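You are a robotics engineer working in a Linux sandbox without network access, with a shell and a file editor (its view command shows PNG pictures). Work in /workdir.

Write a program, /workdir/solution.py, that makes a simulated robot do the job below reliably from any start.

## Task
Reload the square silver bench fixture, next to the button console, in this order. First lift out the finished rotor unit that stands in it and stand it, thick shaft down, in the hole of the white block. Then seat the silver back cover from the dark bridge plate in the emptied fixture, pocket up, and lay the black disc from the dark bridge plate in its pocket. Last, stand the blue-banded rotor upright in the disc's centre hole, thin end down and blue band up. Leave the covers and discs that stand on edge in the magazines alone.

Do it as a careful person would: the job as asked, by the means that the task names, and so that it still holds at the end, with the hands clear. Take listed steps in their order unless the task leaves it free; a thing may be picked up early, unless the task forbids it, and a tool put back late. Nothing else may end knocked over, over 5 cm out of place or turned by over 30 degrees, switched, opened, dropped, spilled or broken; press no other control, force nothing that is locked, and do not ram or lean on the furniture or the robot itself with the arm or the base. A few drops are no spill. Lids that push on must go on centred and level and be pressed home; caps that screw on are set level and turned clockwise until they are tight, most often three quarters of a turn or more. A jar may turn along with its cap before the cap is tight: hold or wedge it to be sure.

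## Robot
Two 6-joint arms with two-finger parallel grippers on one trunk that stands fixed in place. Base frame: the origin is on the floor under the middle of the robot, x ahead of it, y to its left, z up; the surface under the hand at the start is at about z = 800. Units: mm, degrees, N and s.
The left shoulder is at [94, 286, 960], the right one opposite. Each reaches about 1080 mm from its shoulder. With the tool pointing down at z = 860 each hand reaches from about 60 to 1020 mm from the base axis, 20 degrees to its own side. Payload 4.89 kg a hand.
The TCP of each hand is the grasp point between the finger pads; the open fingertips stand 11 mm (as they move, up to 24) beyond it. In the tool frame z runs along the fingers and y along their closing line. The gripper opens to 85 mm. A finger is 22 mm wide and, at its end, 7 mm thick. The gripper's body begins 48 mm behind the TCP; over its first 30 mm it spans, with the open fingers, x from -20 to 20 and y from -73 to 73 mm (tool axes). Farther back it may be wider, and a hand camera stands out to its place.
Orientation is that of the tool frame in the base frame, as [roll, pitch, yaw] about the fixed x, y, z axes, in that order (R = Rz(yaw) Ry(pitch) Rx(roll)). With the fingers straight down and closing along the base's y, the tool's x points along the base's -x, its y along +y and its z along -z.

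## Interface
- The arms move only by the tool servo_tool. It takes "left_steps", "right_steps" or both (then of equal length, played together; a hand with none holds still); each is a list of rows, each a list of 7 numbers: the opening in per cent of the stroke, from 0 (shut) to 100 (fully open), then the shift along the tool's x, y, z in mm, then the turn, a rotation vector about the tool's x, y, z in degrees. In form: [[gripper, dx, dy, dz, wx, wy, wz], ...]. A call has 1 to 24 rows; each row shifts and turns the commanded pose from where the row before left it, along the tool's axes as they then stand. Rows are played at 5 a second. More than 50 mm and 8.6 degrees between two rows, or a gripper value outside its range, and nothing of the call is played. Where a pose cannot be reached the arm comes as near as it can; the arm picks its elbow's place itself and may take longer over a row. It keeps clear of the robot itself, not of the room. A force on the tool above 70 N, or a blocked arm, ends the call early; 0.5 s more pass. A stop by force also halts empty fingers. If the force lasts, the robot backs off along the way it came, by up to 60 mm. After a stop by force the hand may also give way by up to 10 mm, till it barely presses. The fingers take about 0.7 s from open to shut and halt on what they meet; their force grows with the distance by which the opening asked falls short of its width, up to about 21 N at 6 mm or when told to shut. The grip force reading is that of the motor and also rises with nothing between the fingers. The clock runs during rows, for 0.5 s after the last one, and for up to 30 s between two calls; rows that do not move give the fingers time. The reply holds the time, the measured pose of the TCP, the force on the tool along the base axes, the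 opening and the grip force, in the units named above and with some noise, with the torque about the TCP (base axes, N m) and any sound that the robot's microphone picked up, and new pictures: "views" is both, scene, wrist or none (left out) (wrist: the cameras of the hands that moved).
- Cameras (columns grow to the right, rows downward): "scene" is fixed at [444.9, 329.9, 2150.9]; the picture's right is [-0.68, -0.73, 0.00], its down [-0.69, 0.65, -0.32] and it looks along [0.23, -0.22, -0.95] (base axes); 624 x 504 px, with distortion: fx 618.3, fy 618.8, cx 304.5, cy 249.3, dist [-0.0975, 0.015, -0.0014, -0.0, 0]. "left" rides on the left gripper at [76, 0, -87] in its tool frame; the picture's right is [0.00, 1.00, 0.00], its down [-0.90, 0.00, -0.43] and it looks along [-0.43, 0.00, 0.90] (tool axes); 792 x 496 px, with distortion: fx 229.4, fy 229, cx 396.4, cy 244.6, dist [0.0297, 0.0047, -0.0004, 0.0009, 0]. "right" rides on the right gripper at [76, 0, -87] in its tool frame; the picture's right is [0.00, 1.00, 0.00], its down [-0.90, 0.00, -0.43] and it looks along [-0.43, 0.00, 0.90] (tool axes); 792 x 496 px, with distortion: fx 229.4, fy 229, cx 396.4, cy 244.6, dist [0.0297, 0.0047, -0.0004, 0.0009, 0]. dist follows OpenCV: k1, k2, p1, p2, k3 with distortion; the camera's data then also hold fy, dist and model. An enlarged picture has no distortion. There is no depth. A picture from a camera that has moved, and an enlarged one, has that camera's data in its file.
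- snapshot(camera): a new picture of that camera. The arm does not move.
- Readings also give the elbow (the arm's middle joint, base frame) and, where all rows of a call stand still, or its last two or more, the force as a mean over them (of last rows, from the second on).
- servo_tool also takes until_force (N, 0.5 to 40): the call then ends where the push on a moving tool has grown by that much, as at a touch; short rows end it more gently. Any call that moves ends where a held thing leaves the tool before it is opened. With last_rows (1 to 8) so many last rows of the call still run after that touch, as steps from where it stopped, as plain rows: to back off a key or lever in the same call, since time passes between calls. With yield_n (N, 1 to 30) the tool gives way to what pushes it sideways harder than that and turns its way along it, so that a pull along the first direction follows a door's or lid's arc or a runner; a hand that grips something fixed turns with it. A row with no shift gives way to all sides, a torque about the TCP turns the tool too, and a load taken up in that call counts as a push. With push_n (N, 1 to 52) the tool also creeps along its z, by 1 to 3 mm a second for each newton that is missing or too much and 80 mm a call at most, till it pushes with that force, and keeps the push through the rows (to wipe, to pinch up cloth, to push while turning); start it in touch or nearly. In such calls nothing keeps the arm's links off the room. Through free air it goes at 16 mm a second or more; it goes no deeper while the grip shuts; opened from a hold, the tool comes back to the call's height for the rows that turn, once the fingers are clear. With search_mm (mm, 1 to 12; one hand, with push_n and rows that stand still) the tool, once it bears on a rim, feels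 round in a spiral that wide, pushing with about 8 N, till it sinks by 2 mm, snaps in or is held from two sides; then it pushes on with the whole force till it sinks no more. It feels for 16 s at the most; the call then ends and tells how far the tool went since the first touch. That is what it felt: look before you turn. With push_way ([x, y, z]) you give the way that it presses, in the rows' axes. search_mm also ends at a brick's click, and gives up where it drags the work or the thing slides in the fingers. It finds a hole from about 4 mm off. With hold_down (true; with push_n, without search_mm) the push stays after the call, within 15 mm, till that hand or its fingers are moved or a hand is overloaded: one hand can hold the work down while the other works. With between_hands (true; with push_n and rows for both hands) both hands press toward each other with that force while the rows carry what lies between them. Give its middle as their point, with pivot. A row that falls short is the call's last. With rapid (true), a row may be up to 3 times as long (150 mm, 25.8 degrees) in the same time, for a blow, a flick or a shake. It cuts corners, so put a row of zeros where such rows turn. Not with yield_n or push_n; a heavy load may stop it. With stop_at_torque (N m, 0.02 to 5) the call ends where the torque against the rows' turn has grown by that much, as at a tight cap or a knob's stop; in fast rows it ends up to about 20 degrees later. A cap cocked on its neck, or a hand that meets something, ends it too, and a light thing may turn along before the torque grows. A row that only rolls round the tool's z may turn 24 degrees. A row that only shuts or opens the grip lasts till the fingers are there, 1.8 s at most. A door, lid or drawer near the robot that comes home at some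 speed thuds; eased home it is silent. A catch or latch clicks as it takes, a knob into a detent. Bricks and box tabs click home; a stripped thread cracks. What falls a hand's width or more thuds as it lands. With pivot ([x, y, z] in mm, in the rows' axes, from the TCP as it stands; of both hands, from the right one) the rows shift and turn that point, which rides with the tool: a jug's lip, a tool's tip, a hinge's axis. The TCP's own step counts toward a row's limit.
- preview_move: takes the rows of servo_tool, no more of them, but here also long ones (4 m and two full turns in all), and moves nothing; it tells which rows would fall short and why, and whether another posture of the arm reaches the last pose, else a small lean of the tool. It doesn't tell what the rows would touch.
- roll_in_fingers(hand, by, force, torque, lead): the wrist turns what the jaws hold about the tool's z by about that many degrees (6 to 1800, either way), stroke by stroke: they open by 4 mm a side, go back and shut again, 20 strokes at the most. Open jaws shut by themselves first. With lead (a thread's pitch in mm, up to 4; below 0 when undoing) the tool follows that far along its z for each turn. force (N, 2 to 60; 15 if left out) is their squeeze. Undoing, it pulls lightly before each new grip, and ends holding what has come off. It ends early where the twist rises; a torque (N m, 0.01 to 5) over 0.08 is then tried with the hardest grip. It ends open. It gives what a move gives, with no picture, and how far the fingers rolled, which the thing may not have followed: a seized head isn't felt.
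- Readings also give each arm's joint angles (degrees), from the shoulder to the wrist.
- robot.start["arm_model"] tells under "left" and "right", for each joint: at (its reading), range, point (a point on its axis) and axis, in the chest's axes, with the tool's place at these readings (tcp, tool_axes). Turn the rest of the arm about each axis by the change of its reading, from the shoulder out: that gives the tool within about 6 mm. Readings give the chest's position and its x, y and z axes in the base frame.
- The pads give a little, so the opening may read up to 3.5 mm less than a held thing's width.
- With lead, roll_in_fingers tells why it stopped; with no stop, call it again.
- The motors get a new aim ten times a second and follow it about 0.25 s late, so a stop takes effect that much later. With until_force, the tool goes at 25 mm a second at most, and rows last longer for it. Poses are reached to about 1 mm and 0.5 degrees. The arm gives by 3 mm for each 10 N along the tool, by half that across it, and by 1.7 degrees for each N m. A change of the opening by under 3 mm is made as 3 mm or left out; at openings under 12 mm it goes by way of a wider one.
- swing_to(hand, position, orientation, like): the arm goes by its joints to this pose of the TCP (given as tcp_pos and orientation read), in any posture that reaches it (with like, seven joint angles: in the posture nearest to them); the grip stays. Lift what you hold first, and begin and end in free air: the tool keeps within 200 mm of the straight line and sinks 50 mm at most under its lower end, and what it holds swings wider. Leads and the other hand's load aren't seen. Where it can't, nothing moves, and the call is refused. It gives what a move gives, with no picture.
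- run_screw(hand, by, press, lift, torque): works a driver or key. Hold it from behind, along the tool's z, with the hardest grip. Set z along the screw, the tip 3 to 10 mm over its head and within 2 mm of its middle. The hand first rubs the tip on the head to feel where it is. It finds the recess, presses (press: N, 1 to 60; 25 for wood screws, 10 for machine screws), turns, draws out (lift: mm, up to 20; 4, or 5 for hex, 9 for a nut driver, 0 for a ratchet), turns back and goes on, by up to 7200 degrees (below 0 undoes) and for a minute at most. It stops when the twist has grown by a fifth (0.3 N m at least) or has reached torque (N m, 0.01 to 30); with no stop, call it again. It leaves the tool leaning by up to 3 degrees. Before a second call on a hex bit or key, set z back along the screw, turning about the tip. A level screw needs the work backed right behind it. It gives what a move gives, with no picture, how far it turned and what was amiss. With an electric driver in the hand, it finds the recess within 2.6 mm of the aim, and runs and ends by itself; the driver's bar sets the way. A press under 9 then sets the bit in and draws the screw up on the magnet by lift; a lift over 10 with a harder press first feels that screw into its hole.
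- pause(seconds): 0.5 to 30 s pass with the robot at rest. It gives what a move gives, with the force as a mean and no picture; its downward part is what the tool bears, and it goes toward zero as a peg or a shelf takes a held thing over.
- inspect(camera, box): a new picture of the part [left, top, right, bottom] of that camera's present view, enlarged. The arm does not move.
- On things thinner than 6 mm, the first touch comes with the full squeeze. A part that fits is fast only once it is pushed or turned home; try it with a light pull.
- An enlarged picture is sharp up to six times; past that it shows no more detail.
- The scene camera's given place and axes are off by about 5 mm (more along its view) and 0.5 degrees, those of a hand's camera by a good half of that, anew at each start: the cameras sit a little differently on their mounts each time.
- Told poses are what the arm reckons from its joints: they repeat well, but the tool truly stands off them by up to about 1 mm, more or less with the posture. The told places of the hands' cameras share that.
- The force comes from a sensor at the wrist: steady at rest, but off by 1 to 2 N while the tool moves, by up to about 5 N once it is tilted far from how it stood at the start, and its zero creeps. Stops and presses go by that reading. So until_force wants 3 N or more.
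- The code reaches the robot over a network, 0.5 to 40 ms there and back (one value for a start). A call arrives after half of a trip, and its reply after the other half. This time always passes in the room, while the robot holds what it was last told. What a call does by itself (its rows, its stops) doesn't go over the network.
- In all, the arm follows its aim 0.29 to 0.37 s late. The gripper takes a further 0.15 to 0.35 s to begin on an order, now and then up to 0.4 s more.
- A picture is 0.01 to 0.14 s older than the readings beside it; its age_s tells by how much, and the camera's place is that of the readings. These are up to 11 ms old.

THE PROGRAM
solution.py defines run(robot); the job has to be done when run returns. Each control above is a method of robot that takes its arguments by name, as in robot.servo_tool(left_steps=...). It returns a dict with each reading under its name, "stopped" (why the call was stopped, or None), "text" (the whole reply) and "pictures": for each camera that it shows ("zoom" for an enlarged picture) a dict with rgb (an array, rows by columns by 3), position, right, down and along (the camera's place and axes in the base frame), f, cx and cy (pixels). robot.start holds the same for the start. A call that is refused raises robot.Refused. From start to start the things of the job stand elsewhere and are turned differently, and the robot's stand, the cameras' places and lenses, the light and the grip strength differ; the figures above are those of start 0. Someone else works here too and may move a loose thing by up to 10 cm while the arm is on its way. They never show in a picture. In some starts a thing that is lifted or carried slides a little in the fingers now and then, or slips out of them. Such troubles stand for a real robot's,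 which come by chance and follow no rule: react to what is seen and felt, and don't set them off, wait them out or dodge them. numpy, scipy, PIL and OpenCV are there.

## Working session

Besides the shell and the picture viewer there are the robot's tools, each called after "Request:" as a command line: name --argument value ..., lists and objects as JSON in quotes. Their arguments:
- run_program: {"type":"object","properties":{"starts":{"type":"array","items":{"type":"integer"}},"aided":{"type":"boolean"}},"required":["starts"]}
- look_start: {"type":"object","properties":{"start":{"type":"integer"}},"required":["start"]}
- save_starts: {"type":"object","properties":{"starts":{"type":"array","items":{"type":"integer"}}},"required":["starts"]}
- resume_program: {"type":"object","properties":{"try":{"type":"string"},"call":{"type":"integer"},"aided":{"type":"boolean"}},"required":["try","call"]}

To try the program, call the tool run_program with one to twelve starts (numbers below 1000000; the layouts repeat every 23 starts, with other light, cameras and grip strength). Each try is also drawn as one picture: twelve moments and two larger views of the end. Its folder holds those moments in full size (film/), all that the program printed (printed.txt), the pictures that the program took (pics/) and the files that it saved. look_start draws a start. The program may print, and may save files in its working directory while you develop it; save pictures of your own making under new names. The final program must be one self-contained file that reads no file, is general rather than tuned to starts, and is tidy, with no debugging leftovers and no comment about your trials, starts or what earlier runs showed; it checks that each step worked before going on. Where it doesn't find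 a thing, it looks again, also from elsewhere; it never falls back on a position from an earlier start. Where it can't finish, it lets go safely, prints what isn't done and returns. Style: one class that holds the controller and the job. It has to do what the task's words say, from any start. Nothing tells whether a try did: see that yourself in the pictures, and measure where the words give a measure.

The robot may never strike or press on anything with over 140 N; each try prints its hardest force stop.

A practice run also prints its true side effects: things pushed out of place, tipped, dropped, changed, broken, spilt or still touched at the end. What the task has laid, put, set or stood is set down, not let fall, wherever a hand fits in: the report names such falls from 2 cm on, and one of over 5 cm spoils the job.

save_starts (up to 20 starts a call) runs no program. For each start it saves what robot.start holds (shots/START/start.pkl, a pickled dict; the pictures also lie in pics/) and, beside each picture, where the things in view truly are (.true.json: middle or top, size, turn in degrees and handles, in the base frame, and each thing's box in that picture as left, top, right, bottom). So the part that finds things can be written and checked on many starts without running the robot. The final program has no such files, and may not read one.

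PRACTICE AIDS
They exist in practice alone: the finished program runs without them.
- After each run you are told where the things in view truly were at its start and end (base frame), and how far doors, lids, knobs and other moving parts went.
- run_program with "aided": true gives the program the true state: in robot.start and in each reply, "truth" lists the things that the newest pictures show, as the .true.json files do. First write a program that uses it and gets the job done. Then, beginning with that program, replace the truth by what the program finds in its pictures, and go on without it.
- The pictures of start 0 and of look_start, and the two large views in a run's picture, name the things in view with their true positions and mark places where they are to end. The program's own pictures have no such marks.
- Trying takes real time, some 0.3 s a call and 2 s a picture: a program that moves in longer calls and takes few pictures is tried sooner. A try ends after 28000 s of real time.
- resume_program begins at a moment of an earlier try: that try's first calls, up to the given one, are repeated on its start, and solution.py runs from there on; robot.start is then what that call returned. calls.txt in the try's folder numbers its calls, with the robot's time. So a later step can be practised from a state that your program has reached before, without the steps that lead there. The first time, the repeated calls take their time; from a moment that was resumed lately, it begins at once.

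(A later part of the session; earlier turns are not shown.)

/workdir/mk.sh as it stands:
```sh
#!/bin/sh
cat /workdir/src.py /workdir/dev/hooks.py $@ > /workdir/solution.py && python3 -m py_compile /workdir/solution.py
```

```bash
cd /workdir && sed -n 860,1270p src.py
```

```text
            yield from self.sightings(name)

        for attempt, _ in enumerate(guesses()):
            hand = self.view(name, self.at[name], attempt)
            if hand and self.look(hand, name):
                for other, pose in list(self.at.items()):
                    near = norm(self.middle(other, pose) - self.middle(name, self.at[name])) < 170
                    if near and other not in (name, 'fixture') and name in STEPS and not self.in_base(other):
                        self.look(hand, other)
                return hand
        raise LookupError(f'the {name} is nowhere to be seen')

    def sightings(self, name):
        """Searches with the scene camera, then with the hands, and yields the camera for each likely place."""
        (x0, x1), (y0, y1) = WORK_AREA

        def areas(columns, rows):
            half = (x1 - x0) / columns / 2, (y1 - y0) / rows / 2
            return [(apply(self.station(), (x0 + half[0] * (2 * i + 1), y0 + half[1] * (2 * j + 1), 3)), half)
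                    for i in range(columns) for j in range(rows)]

        def likely(camera, places, leaning=False):
            guesses = [guess for place in places for guess in self.search(camera, name, *place, leaning)]
            tried, found = [], []
            for _, pose in sorted(guesses, key=lambda guess: -guess[0]):
                middle = self.middle(name, pose)
                sure = any(score > LEAST_MATCH[name] + .15 for score, _ in found)
                if not sure and len(tried) < 5 and sum(norm(middle - other) < 30 for other in tried) < 2:
                    tried.append(middle)
                    found.append(self.measure(camera, name, pose))
            for score, pose in sorted(found, key=lambda result: -result[0])[:2]:
                if score >= LEAST_MATCH[name] * (.75 if camera == 'scene' else 1):
                    self.at[name] = pose
                    yield camera

        last = self.middle(name, self.at[name]) if name in self.at else self.station()[:3, 3]
        below = np.r_[last[:2], BENCH + 3]
        if self.backdrop is not None:
            yield from likely('scene', [(below, (40, 40)), *self.changes()], True)
        for columns in (2, 3):
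            for hand in SIDE:
                self.park(hand)
            yield from likely('scene', areas(columns, columns))
        places = sorted(areas(3, 4), key=lambda place: norm(place[0] - last))
        for place in [] if self.held else [(below, (110, 110))] + places:
            hand = self.view('disc', frame(place[0]), nearest=250)
            if hand:
                yield from likely(hand, [place])

    def overview(self):
        for hand in SIDE:
            self.park(hand)
        rgb = self.robot.snapshot(camera='scene')['pictures']['scene']['rgb']
        return np.log(cv2.GaussianBlur(rgb.astype(np.float32), (0, 0), 1) + 30)

    def changes(self):
        """Yields the middle and half sizes of each area that no longer looks as it did before the work began."""
        lens, eye = self.lens['scene'], self.mount['scene']
        changed = np.uint8(abs(self.overview() - self.backdrop).max(2) > .17)
        count, labels = cv2.connectedComponents(cv2.dilate(changed, np.ones((5, 5))))
        for label in range(1, count):
            rows, columns = np.nonzero(changed * (labels == label))
            rays = np.c_[columns - lens['cx'], rows - lens['cy'], np.full(len(rows), lens['f'])] @ eye[:3, :3].T
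            spots = eye[:3, 3] + rays * (BENCH + 30 - eye[2, 3]) / rays[:, 2:]
            x, y, _ = apply(inv(self.station()), spots).T
            spots = spots[(np.clip(x, *WORK_AREA[0]) == x) & (np.clip(y, *WORK_AREA[1]) == y), :2]
            if len(spots) > 60 and np.ptp(spots, axis=0).max() > 30:
                yield np.r_[(spots.min(0) + spots.max(0)) / 2, BENCH + 3], np.ptp(spots, axis=0) / 2 + 15

    def view(self, name, pose, attempt=0, nearest=110):
        """Gives a hand's camera a free view of a thing, another at each attempt. Returns the hand, or None."""
        middle, obstacles = self.middle(name, pose), self.obstacles()
        best_tilt = (45 if name in SHAFTS and not lies(pose) else 20) + (0, -10, 10)[attempt % 3]
        best_aside = (0, 30, -30)[attempt % 3]
        options = []
        for hand, tilt, aside, extra in itertools.product(SIDE, range(-20, 60, 10), range(-90, 91, 30), (0, 40, 90)):
            reach = middle - self.shoulder[hand]
            goal = backed(tool(middle, direction(reach) + aside, tilt), nearest + extra)
            waiting = norm(self.tcp(hand)[:3, 3] - self.parked(hand)[:3, 3]) < 20
            cost = abs(tilt - best_tilt) + abs(aside - best_aside) / 3 + extra / 3 + norm(reach) / 15 + 10 * waiting
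            options.append((cost, hand, goal))
        covers = [(SOLIDS[other], at) for other, at in self.at.items() if other not in [name] + UNDER.get(name, [])]
        best = 1e3, None, None
        for cost, hand, goal in sorted(options, key=lambda option: option[0]):
            if cost < best[0] and self.room(hand, goal, obstacles, 85, margin=20) > 35:
                cost += 150 * (1 - self.share_in_view(goal @ self.mount[hand], name, pose, covers))
                best = min(best, (cost, hand, goal), key=lambda option: option[0])
        _, hand, goal = best
        if hand:
            self.opening[hand] = 85
            self.travel(hand, goal)
        return hand

    def stances(self, name, centre, leaning):
        """Poses in which the thing may rest on the surface with its middle over this point."""
        if 'fixture' not in self.at:
            return [frame(centre, yaw) for yaw in range(0, 90, 8)]
        poses = []
        for tilt in RESTING_SLANTS.get(name, [0]) + LEANING_SLANTS.get(name, []) * leaning:
            count = max(1, round(np.sin(np.radians(tilt)) * (45 if name in SHAFTS else 20)))
            spins = [0] if name in ('disc', 'rotor', 'fixture') else range(0, 90, 18 if tilt else 8)
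            for yaw, spin in itertools.product(np.arange(count) * 360 / count, spins):
                pose = frame(centre, yaw, tilt) @ frame((0, 0, -SIZE[name][1] / 2), spin)
                poses.append(shifted(pose, (centre[2] - self.spheres(name, pose)[:, 2].min()) * UP))
        return poses

    def search(self, camera, name, centre, half, leaning):
        """Scored guesses at where the thing rests in an area, however it is turned."""
        spans = [(-half[0], half[0]), (-half[1], half[1])]
        corners = itertools.product(*[(low - 50, high + 50) for low, high in spans], (0, 100))
        picture = self.picture(camera, centre + np.array(list(corners)))
        if not picture:
            return []
        guesses = self.scan(picture, name, self.stances(name, centre, leaning), grid(4, *spans, (0, 0)), 2.4, [])
        if name not in STEPS or 'fixture' not in self.at:
            return guesses[:10]
        others = [self.middle(other, at) for other, at in self.at.items()
                  if other not in [name, 'fixture'] + UNDER[name]]
        obstacles, covers, kept = self.obstacles([name]), self.covers(camera, name), []
        for score, pose in guesses[:40]:
            middle = self.middle(name, pose)
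            toward = (picture['pose'][:3, 3] - middle) / (picture['pose'][2, 3] - middle[2])
            raised = (shifted(pose, rise * toward) for rise in range(0, 75, 5))
            pose = next((at for at in raised if self.distance(self.spheres(name, at), obstacles) > -8), pose)
            if (all(norm(middle - other) > 30 for other in others)
                    and self.share_in_view(picture['pose'], name, pose, covers) > .4):
                kept.append((score, pose))
        return kept

    def look(self, hand, name, exact=False):
        """Measures a resting thing near where it is thought to be, and tells whether it is there."""
        if name == 'disc' and norm(self.at[name][:3, 3] - self.at['cover'][:3, 3]) < 45 and self.nested(hand):
            return True
        score, pose = self.measure(hand, name, self.at[name], exact)
        there = score >= LEAST_MATCH[name] * (.85 if exact and name == 'unit' else 1)
        if there:
            self.at[name] = pose
        return there

    def measure(self, camera, name, guess, exact=False):
        """The score and pose of the best fit near the guess."""
        middle, covers = self.middle(name, guess), self.covers(camera, name)
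        picture = self.picture(camera, self.bounds(name, guess, 8 if exact else 30))
        if not picture:
            return 0., guess
        yaws = range(-8, 9, 4) if name in SHAFTS and slant(guess) > 45 and not exact else [0]
        spins = [0] if name in ('disc', 'rotor') or exact and name != 'unit' else range(-45, 45, 5)
        poses = [turned(guess, middle, yaw * UP) @ frame(yaw=spin) for spin in spins for yaw in yaws]
        if exact:
            return self.match(picture, name, poses, 1, [(-5, 5), (-5, 5), (-1, 1)], (3, 3, 1, .1, .1, 2),
                              middle, covers)
        if name == 'rotor' and slant(guess) > 45:
            poses += [pose @ frame((0, 0, 134), pitch=180) for pose in poses]
        if camera == 'scene':
            tip = 6 if slant(guess) > 10 else .1
            return self.match(picture, name, poses, 2, [(-28, 28), (-28, 28), (0, 0)], (5, 5, .2, tip, tip, 5),
                              middle, covers)
        if name in STEPS:
            return self.match_freely(picture, name, poses, middle, covers)
        low = BENCH - guess[2, 3]
        return self.match(picture, name, poses, 3, [(-30, 30), (-30, 30), (low - 3, low + 9)],
                          (5, 5, 3, .1, .1, 5), middle, covers)

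    def nested(self, hand):
        """Tells whether the disc lies down in the cover's pocket, where only its hub stands out."""
        if not self.look(hand, 'cover'):
            return False
        seat, covers = self.seat('disc'), self.covers(hand, 'disc')
        score, pose = self.match(self.picture(hand, self.bounds('disc', seat, 15)), 'hub', [seat], .7,
                                 [(-3, 3), (-3, 3), (0, 0)], (2, 2, .1, .1, .1, .1), seat[:3, 3], covers)
        if score < LEAST_MATCH['hub'] or norm(pose[:3, 3] - seat[:3, 3]) > 3.2:
            return False
        self.at['disc'] = pose
        return True

    def match_freely(self, picture, name, poses, middle, covers):
        """Fits a thing that may rest on something or askew, and levels it if it is all but level."""
        spans = [(-30, 30), (-30, 30), (-max(6, self.spheres(name, poses[0])[:, 2].min() - BENCH), 27)]
        spread = 5, 5, 5, 6, 6, 6
        score, pose = self.match(picture, name, poses, 3, spans, spread, middle, covers)
        if score < LEAST_MATCH[name] + .1:
            tilts = [tilt * frame(yaw=yaw + tilt)[:3, 0] for tilt in (12, 24) for yaw in range(0, 360, 60)]
            askew = [turned(pose, middle, tilt) for pose in poses[::2] for tilt in tilts]
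            score, pose = max((score, pose), self.match(picture, name, askew, 4, spans, spread, middle, covers),
                              key=lambda result: result[0])
        axis = pose[:3, 2]
        level = UP if slant(pose) < 45 else axis * [1, 1, 0] / norm(axis[:2])
        turn = np.degrees(np.cross(axis, level))
        if norm(turn) < 4 and score >= LEAST_MATCH[name]:
            middle = self.middle(name, pose)
            levelled = self.fit(picture, name, turned(pose, middle, turn), (3, 3, 3, .1, .1, 3), middle, covers, 1)
            if levelled[0] > max(.85 * score, LEAST_MATCH[name]):
                return levelled
        return score, pose

    def check_hold(self):
        """Measures how the thing now sits in the fingers, and tells whether it could."""
        hand, name, hold = self.held
        tcp = self.tcp(hand)
        guess = tcp @ self.aligned(name, hold)
        picture = self.picture(hand, self.bounds(name, guess, 12))
        pivot, covers, axes = apply(tcp, (0, 0, 6)), self.covers(hand, name), tcp[:3, :3]
        model = 'spindle' if name == 'unit' and hold[0, 2] < 0 else name
        spins, roll = (range(-45, 45, 5), 3) if model == 'unit' else ([0], .1)
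        poses = [guess @ frame(yaw=spin) for spin in spins]
        score, pose = self.match(picture, model, poses, 1.2, [(0, 0)] * 3, (.3, .2, .3, roll, .2, .1),
                                 pivot, covers, axes)
        poses = [turned(pose, pivot, angle * axes[:, 1]) for pose in poses for angle in range(-36, 37, 3)]
        slid = self.match(picture, model, poses, 1.2, [(-18, 18), (0, 0), (-18, 18)], (2, .3, 2, roll, 3, .2),
                          pivot, covers, axes)
        if slid[0] > score + .04:
            score, pose = slid
        hold = inv(tcp) @ (pose if score >= LEAST_MATCH[model] else guess)
        self.held = hand, name, self.aligned(name, hold) if model == 'unit' else hold
        return score >= LEAST_MATCH[model]

    def calibrate(self, hand):
        """Corrects the place of a hand's camera by where it sees the finger pads."""
        for opening in (85, 70, 55):
            self.fingers(hand, opening)
            tcp, edges = self.tcp(hand), pads(self.gap(hand))
            picture = self.picture(hand, apply(tcp, np.vstack([edges[:, :3] + shift for shift in (-10, 10)])))
            score, pose = self.match(picture, edges, [tcp], 1, [(-10, 10), (-10, 10), (-14, 14)],
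                                     (4, 4, 4, .25, .25, .25), picture['pose'][:3, 3], [], tcp[:3, :3])
            if score > LEAST_MATCH['pads']:
                self.mount[hand] = inv(pose) @ tcp @ self.mount[hand]
                return
        raise LookupError(f'the {hand} camera does not show the fingers')

    @staticmethod
    def bounds(name, pose, margin):
        radius, height = SIZE[name]
        return apply(pose, np.vstack([ring(radius + margin, z)[:, :3] for z in (-margin, height + margin)]))

    def covers(self, camera, name):
        """The solids, with their poses, that may hide a thing from a camera."""
        covers = [(SOLIDS[other], pose) for other, pose in self.at.items() if other != name]
        if self.held and self.held[1] != name:
            covers.append((SOLIDS[self.held[1]], self.held_pose()))
        if camera in SIDE:
            covers.append((hand_solids(self.gap(camera)), self.tcp(camera)))
        return covers

    # Pictures

    def picture(self, camera, points):
        """The edges in an enlarged picture of these points; None if they are out of view."""
        lens = self.lens[camera]
        pose = self.tcp(camera) @ self.mount[camera] if camera in SIDE else self.mount[camera]
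        local = apply(inv(pose), points)
        rays = local[:, :2] / np.maximum(local[:, 2:], 10)
        rays *= 1 + lens.get('dist', [0])[0] * np.minimum((rays ** 2).sum(1, keepdims=True), 1)
        size = np.array(lens['rgb'].shape[1::-1])
        spots = np.clip(rays * lens['f'] + [lens['cx'], lens['cy']], 0, size)
        if np.ptp(spots, axis=0).min() < 4:
            return None
        half = np.maximum(np.ptp(spots, axis=0), size / 6) / 2
        centre = np.clip((spots.min(0) + spots.max(0)) / 2, half, size - half)
        box = tuple(int(round(value)) for value in (*(centre - half), *(centre + half)))
        if (camera, box) not in self.pictures:
            zoom = self.robot.inspect(camera=camera, box=list(box))['pictures']['zoom']
            lens = np.array([[zoom['f'], 0, zoom['cx']], [0, zoom['f'], zoom['cy']], [0, 0, 1]])
            self.pictures[camera, box] = dict(self.edges(zoom['rgb']), pose=pose, f=zoom['f'], rgb=zoom['rgb'],
                                              projection=lens @ inv(pose)[:3], trees={})
        return self.pictures[camera, box]

    @staticmethod
    def edges(rgb):
        """Edge points to a fraction of a pixel, and the way toward their brighter side."""
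        grey = cv2.GaussianBlur(np.log(rgb.astype(np.float32) @ np.float32([.55, .3, .15]) + 70), (0, 0), 1.2)
        gx, gy = cv2.Sobel(grey, -1, 1, 0), cv2.Sobel(grey, -1, 0, 1)
        strength = np.hypot(gx, gy)
        gain = 100 / max(np.percentile(strength, 30), .015)
        scaled = [np.clip(g * gain, -23000, 23000).astype(np.int16) for g in (gx, gy)]
        on = cv2.Canny(*scaled, 300, 600, L2gradient=True) > 0
        pixels = np.argwhere(on)[:, ::-1]
        ways = np.c_[gx[on], gy[on]] / strength[on][:, None]
        a, b, c = (map_coordinates(strength, (pixels + k * ways).T[::-1], order=1) for k in (-1, 0, 1))
        peak = np.clip((c - a) / np.maximum(4 * b - 2 * a - 2 * c, 1e-6), -.7, .7)
        return dict(pixels=pixels, spots=pixels + peak[:, None] * ways, ways=ways)

    @staticmethod
    def project(picture, points):
        image = points @ picture['projection'][:, :3].T + picture['projection'][:, 3]
        return image[:, :2] / image[:, 2:]

    @staticmethod
    def in_view(camera_pose, model, pose, covers):
        """The model's edge samples that the camera sees, and their places."""
        eye = camera_pose[:3, 3]
        if isinstance(model, str):
            samples, covers = [EDGES[model]], [(SOLIDS[model], pose)] + covers
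            x, y, _ = apply(inv(pose), eye)
            for (radius, foot, top), side in itertools.product(BARRELS.get(model, []), (-1, 1)):
                if np.hypot(x, y) > 1.2 * radius:
                    angle = np.arctan2(y, x) + side * np.arccos(radius / np.hypot(x, y))
                    flank = radius * np.cos(angle), radius * np.sin(angle)
                    samples.append(line((*flank, foot), (*flank, top), 0, 2))
            model = np.vstack(samples)
        points = apply(pose, model[:, :3])
        far = norm(eye - points, axis=1, keepdims=True)
        steps = np.minimum(.8 * 1.22 ** np.arange(28), far) / far
        sight = points[:, None] + (eye - points)[:, None] * steps[..., None]
        seen = (points - eye) @ camera_pose[:3, 2] > 20
        for parts, place in covers:
            x, y, z = np.moveaxis(apply(inv(place), sight), -1, 0)
            r = np.hypot(x, y)
            for mx, my, hx, hy, radius, bore, foot, top in parts if r.min() < 130 else []:
                seen &= ~((abs(x - mx) < hx - .15) & (abs(y - my) < hy - .15) & (r < radius - .15) & (r > bore + .15)
                          & (z > foot + .1) & (z < top - .1)).any(1)
        return model[seen], points[seen]

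    def share_in_view(self, camera_pose, model, pose, covers):
        shown, whole = (len(self.in_view(camera_pose, model, pose, some)[0]) for some in (covers, []))
        return shown / max(whole, 1)

    def outline(self, picture, model, pose, covers):
        """The model's edges as the picture should show them: points, pixels, normals, and which have a bright side."""
        samples, points = self.in_view(picture['pose'], model, pose, covers)
        pixels = self.project(picture, points)
        along = self.project(picture, points + .1 * samples[:, 3:6] @ pose[:3, :3].T) - pixels
        length = norm(along, axis=1)
        broadside = length > .3 * length.sum() / max(len(length), 1)
        normals = np.c_[along[:, 1], -along[:, 0]][broadside] / length[broadside, None]
        return points[broadside], pixels[broadside], normals, samples[broadside, 6] > 0

    def scan(self, picture, model, poses, shifts, tolerance, covers):
        """Tries every pose at every shift, and returns the best of each with their scores, best first."""
        height, width, _ = picture['rgb'].shape
        far = norm(poses[0][:3, 3] - picture['pose'][:3, 3])
        blur = max(1., tolerance * picture['f'] / far)
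        # How near each pixel is to an edge: by direction with its sign, by direction alone, and to blue.
        maps = np.zeros((37, height, width), np.float32)
        angles = np.arctan2(picture['ways'][:, 1], picture['ways'][:, 0])
        for sector in range(24):
            blank = np.ones((height, width), np.uint8)
            blank[tuple(picture['pixels'][np.cos(angles - sector * np.pi / 12) > .96].T[::-1])] = 0
            maps[sector] = np.exp(-.5 * np.minimum(cv2.distanceTransform(blank, cv2.DIST_L2, 3) / blur, 6) ** 2)
        maps[24:36] = np.maximum(maps[:12], maps[12:24])
        for nearness in maps[:36]:
            nearness -= .6 * cv2.blur(nearness, (int(12 * blur),) * 2)
        red, _, blue = np.moveaxis(picture['rgb'].astype(np.float32), -1, 0)
        maps[36] = cv2.dilate(np.float32(blue - red > .28 * (blue + red + 20)), np.ones((int(3 * blur),) * 2))
        projection = picture['projection'] + np.outer([.5, .5, 0], picture['projection'][2])
        tiles = np.unique(np.round((shifts - shifts.mean(0)) / (.35 * far)), axis=0, return_inverse=True)[1].ravel()
        guesses = []
        for tile, pose in itertools.product(range(tiles.max() + 1), poses):
            part = shifts[tiles == tile]
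            points, _, normals, signed = self.outline(picture, model, shifted(pose, part.mean(0)), covers)
            if len(points) < 30:
                continue
            sectors = np.round(np.arctan2(normals[:, 1], normals[:, 0]) * 12 / np.pi).astype(int)
            some = np.linspace(0, len(points) - 1, 120).astype(int)
            points, layers = points[some] - part.mean(0), np.where(signed, sectors % 24, 24 + sectors % 12)[some]
            if isinstance(model, str) and model == 'rotor' and far > 300:
                points, layers = np.vstack([points, [apply(pose, BLUE_BAND)] * 20]), np.r_[layers, [36] * 20]
            x, y, z = (np.float32(projection[:, :3] @ points.T + projection[:, 3:])[:, None]
                       + np.float32(projection[:, :3] @ part.T)[..., None])
            rows, columns = np.int32((y / z).clip(0, height - 1)), np.int32((x / z).clip(0, width - 1))
            scores = maps.take((np.int32(layers) * height + rows) * width + columns).mean(1)
            for _ in range(min(2, len(part))):
                best = scores.argmax()
                guesses.append((scores[best], shifted(pose, part[best])))
                scores[abs(part - part[best]).max(1) < 3 * tolerance] = -1
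        return sorted(guesses, key=lambda guess: -guess[0])

    def fit(self, picture, model, pose, spread, pivot, covers, tolerance, axes=np.eye(3)):
        """Draws a pose onto the nearest edges, by about the spread (mm and degrees along the axes) at most.

        Returns a score and the pose. The score is the share of the outline that then has an edge, in the direction
        where that is least, and is less if most of the thing is hidden.
        """
        stiffness = 1 / np.r_[spread[:3], np.radians(spread[3:])] ** 2
        limit = np.array(picture['rgb'].shape[1::-1]) - 3
        total = np.zeros(6)
        for tolerance in np.r_[np.geomspace(tolerance, .5, 5), .5, .5, .5]:
            points, pixels, normals, signed = self.outline(picture, model, pose, covers)
            shown = ((pixels > 2) & (pixels < limit)).all(1)
            points, pixels, normals, signed = points[shown], pixels[shown], normals[shown], signed[shown]
            if len(points) < 30 or len(picture['spots']) < 30:
                return 0., pose
            scale = ((points - picture['pose'][:3, 3]) @ picture['pose'][:3, 2]).mean() / picture['f']
            width = max(tolerance / scale, 1.2)
            weight = 3 * 2 ** (round(2 * np.log2(width)) / 2)
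            if weight not in picture['trees']:
                picture['trees'][weight] = cKDTree(np.c_[picture['spots'], weight * picture['ways']])
            apart, index = picture['trees'][weight].query(
                [np.c_[pixels, weight * normals], np.c_[pixels, weight * np.where(signed[:, None], normals, -normals)]])
            hit = np.exp(-.5 * (apart.min(0) / width) ** 2)
            miss = ((picture['spots'][np.choose(apart.argmin(0), index)] - pixels) * normals).sum(1) * scale
            slope = np.stack([((self.project(picture, points + .1 * axis) - pixels) * normals).sum(1)
                              for axis in np.eye(3)], 1) * scale / .1
            slope = np.c_[slope @ axes, np.cross(points - pivot, slope) @ axes]
            trust = hit / (width * scale) ** 2
            change = np.linalg.solve(slope.T @ (slope * trust[:, None]) + np.diag(stiffness),
                                     slope.T @ (trust * miss) - stiffness * total)
            total += change
            pose = shifted(turned(pose, pivot, np.degrees(axes @ change[3:])), axes @ change[:3])
        shares = np.linalg.solve(normals.T @ normals + 1e-3 * np.eye(2), normals.T @ (normals * hit[:, None]))
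        shown = len(points) / len(self.in_view(picture['pose'], model, pose, [])[0])
        return np.linalg.eigvals(shares).real.min() * min(1, shown / .45), pose

    def match(self, picture, model, poses, step, spans, spread, pivot, covers, axes=np.eye(3)):
        """Scans the poses over the spans and fits the likeliest; returns the best score and pose."""
        guesses = self.scan(picture, model, poses, grid(step, *spans) @ axes.T, .7 * step, covers)
        fits = [self.fit(picture, model, pose, spread, pivot, covers, max(step, 1.2), axes) for _, pose in guesses[:5]]
        return max(fits, key=lambda result: result[0], default=(0., poses[0]))


def run(robot):
    FixtureReloader(robot).run()
```

```bash
cd /workdir && cat dev/hooks.py; cat dev/sm.py; cat dev/st.py
```

```text
# ---------------- development hooks (not part of the final program)
import pickle as _pk, time as _tm, traceback as _tb, builtins as _bi
np.set_printoptions(precision=1, suppress=True, linewidth=200)
_NAMES={'spindle':'pressed rotor unit','unit':'pressed rotor unit','cover':'back cover','disc':'inertia disc','hub':'inertia disc','rotor':'blue banded rotor','fixture':'bench fixture nest','block':'unit stand well'}
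_ARM='80049568000000000000007d94288c046c656674947d948c05706f696e74945d945d942847404e00000000000047407a4000000000004700000000000000006561738c057269676874947d9468035d945d942847404e00000000000047c07a400000000000470000000000000000656173752e'
_log=open('log.txt','w')
def _p(*a):
    _log.write(' '.join(map(str,a))+'\n'); _log.flush()
def print(*a):
    _p('PRINT',*a); _bi.print(*a)
class _Spy:
    def __init__(s,r): s.r=r; s.start=r.start; s.Refused=r.Refused; s.truth={}; s.note(r.start); s.fill()
    def fill(s):
        s.start=dict(s.start)
        if len(s.start.get('pictures',{}))<3:
            s.start['pictures']={c:s.note(s.r.snapshot(camera=c))['pictures'][c] for c in ('scene','left','right')}
        if 'arm_model' not in s.start: s.start['arm_model']=_pk.loads(bytes.fromhex(_ARM))
    def note(s,x):
        for t in x.get('truth',[]): s.truth[t['name']]=t
        return x
    def __getattr__(s,k): return lambda **a: s.note(getattr(s.r,k)(**a))
class Dev(FixtureReloader):
    n=0; ctx=''
    def err(s,model,pose):
        t=s.robot.truth.get(_NAMES.get(model)) if isinstance(model,str) else None
        if not t: return ''
        z={'unit':80,'spindle':80,'rotor':80,'cover':12,'disc':4.3,'hub':4.3,'block':6,'fixture':20}[model]
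        return 'err %s tilt %.1f/%s'%(apply(pose,(0,0,z))-np.array(t.get('centre') or t['top']),slant(pose),t.get('tilt'))
    def match(s,picture,model,poses,step,spans,spread,pivot,covers,axes=np.eye(3)):
        t=_tm.process_time(); sc,pose=super().match(picture,model,poses,step,spans,spread,pivot,covers,axes); s.n+=1
        nm=model if isinstance(model,str) else 'pads'
        _p('  [%03d] t%.0f %s %s %.2f at %s %s (%.1fs)'%(s.n,s.reading['t'],s.ctx,nm,sc,pose[:3,3],s.err(model,pose),_tm.process_time()-t))
        im=(255*(picture['rgb'][...,::-1]/255.)**.75).astype(np.uint8)
        for q in s.outline(picture,model,pose,covers)[1]:
            if np.abs(q).max()<5000: cv2.circle(im,tuple(np.round(q*8).astype(int)),10,(0,255,0),-1,cv2.LINE_AA,3)
        cv2.putText(im,'%d %s %s %.2f'%(s.n,s.ctx,nm,sc),(5,25),0,.8,(0,255,255),2); cv2.imwrite('m%03d.jpg'%s.n,im)
        ok,png=cv2.imencode('.png',picture['rgb'])
        _pk.dump(dict(png=png,pic={k:picture[k] for k in('pose','f','projection')},args=(model,poses,step,spans,spread,pivot,covers,axes),ctx=s.ctx,result=(sc,pose),truth=dict(s.robot.truth)),open('m%03d.pkl'%s.n,'wb'))
        return sc,pose
    def measure(s,camera,name,guess,exact=False):
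        s.ctx=camera[0]+(':exact' if exact else ':wide'); return super().measure(camera,name,guess,exact)
    def drag(s,name):
        _p('DRAG',name); return super().drag(name)
    def centre_disc(s):
        _p('CENTRE disc'); return super().centre_disc()
    def check_hold(s):
        s.ctx=s.held[0][0]+':held'; old=s.held[2]; r=super().check_hold(); new=s.held[2]; nm=s.held[1]
        d=s.middle(nm,new)-s.middle(nm,old); a=np.degrees(np.arccos(min(1,old[:3,2]@new[:3,2])))
        if norm(d)>2 or a>1.5: _p('     slid',d,'%.1f deg'%a)
        return r
    def search(s,camera,name,centre,half,leaning):
        t=_tm.process_time(); g=super().search(camera,name,centre,half,leaning)
        _p('  search',camera,name,centre[:2],np.round(half),['%.2f %s'%(a,s.middle(name,b)[:2].round()) for a,b in g[:1]],'%.1fs'%(_tm.process_time()-t)); return g
    def pick(s,name,hand,grip):
        _p('PICK',name,hand,tool_angles(s.at[name]@grip),'grip at',grip[:3,3]); return super().pick(name,hand,grip)
    def release(s):
        h,n,_=s.held; _p('RELEASE',n,'off seat',s.held_pose()[:3,3]-s.seat(n)[:3,3],'slant %.1f'%slant(s.held_pose()),'tool',tool_angles(s.tcp(h)),'F',s.reading[h+'_wrist_force']); return super().release()
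    def seated(s,name):
        r=super().seated(name)
        if s.in_base(name): _p('  seated?',name,r,s.at[name][:3,3]-s.seat(name)[:3,3],'%.1f'%slant(s.at[name]))
        return r
    def servo(s,hand,rows,**o):
        try: return super().servo(hand,rows,**o)
        finally:
            st=s.reading['stopped']
            if st: _p('  stop t%.0f'%s.reading['t'],'touch' if 'as was asked' in st else st[:110],s.reading[hand+'_tcp_pos'],s.reading[hand+'_wrist_force'],s.gap(hand))
    def move(s,name):
        _p('MOVE',name,'t%.0f'%s.reading['t']); return super().move(name)
def run(robot):
    t0=_tm.time()
    try: Dev(_Spy(robot)).run(); _p('REAL %.0f s'%(_tm.time()-t0))
    except Exception:
        _p(_tb.format_exc()); raise
"""short summary of runs: python3 dev/sm.py [-a] runs..."""
import sys,re,glob
import numpy as np
args=[a for a in sys.argv[1:] if a[0]!='-']
LEAST={'block': .5, 'fixture': .35, 'cover': .4, 'disc': .45, 'rotor': .27, 'unit': .3,'capped':.3,'hub':.62,'pads':.4}
for a in args:
  for d in sorted(glob.glob('/workdir/runs/%s*'%a)):
    print('==',d.split('/')[-1]); out=[]; skip=0
    for l in open(d+'/log.txt'):
        l=re.sub(r'\s+',' ',l.strip()); l=l.replace('[ ','[')
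        m=re.match(r'\[(\d+)\] t(\d+) (\S*) ?(\w+) ([-\d.]+) at \[(.*?)\] ?(?:err \[(.*?)\] tilt (\S+)/(\S+))?',l)
        if m:
            n,t,ctx,nm,sc,at,err,t1,t2=m.groups(); sc=float(sc)
            if nm=='ads' or 'pads' in l: nm='pads'
            bad=sc<LEAST.get(nm,.3)+.08
            if err and ctx[0]!='s':
                e=np.array(err.split(),float); bad|=np.abs(e).max()>2.2
                if t2!='None': bad|=abs(float(t1)-float(t2))>2.6
            elif err: bad|=np.abs(np.array(err.split(),float)).max()>22
            if not bad and '-a' not in sys.argv: continue
            if sc<LEAST.get(nm,.3):
                skip+=1
                if skip>3 and '-a' not in sys.argv: continue
            else: skip=0
            l=re.sub(r' \(\S+s\)$','',l)
        elif l.startswith(('search','MOVE')) and '-a' not in sys.argv: continue
        elif l.startswith('seated?') and 'True' in l and '-a' not in sys.argv: continue
        elif l.startswith('stop') and 'touch' in l and '-a' not in sys.argv: continue
        else:
            skip=0
            l=re.sub(r' grip at.*','',l)
        print(' ',l[:150])
import re,sys,glob,collections,numpy as np
D=collections.defaultdict(lambda:([],[]))
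for f in [g for a in sys.argv[1:] for g in glob.glob(f'/workdir/runs/{a}*/log.txt')]:
    for l in open(f):
        m=re.match(r'\s+\[(\d+)\] t\d+ (\w):(\w+) (\w+) ([\d.]+) at .* err \[(.*)\] tilt ([\d.]+)/(\w+)',l)
        if not m: continue
        e=np.linalg.norm([float(x) for x in m[6].split()]); cam='s' if m[2]=='s' else 'h'
        dt=0 if m[8]=='None' else abs(float(m[7])-float(m[8]))
        k=(m[4],cam,m[3])
        if e<(12 if cam=='s' else 5) and dt<8: D[k][0].append(float(m[5]))
        elif e>(25 if cam=='s' else 10) or dt>15: D[k][1].append(float(m[5]))
for k in sorted(D):
    t,f=map(sorted,D[k]); print(*k,'true',len(t),t[:5],'med',t[len(t)//2] if t else None,'| false',len(f),f[-5:])
```

```bash
cd /workdir && cp src.py dev/src_v10.py && ./mk.sh && wc -l solution.py
```

```text
1345 solution.py
```

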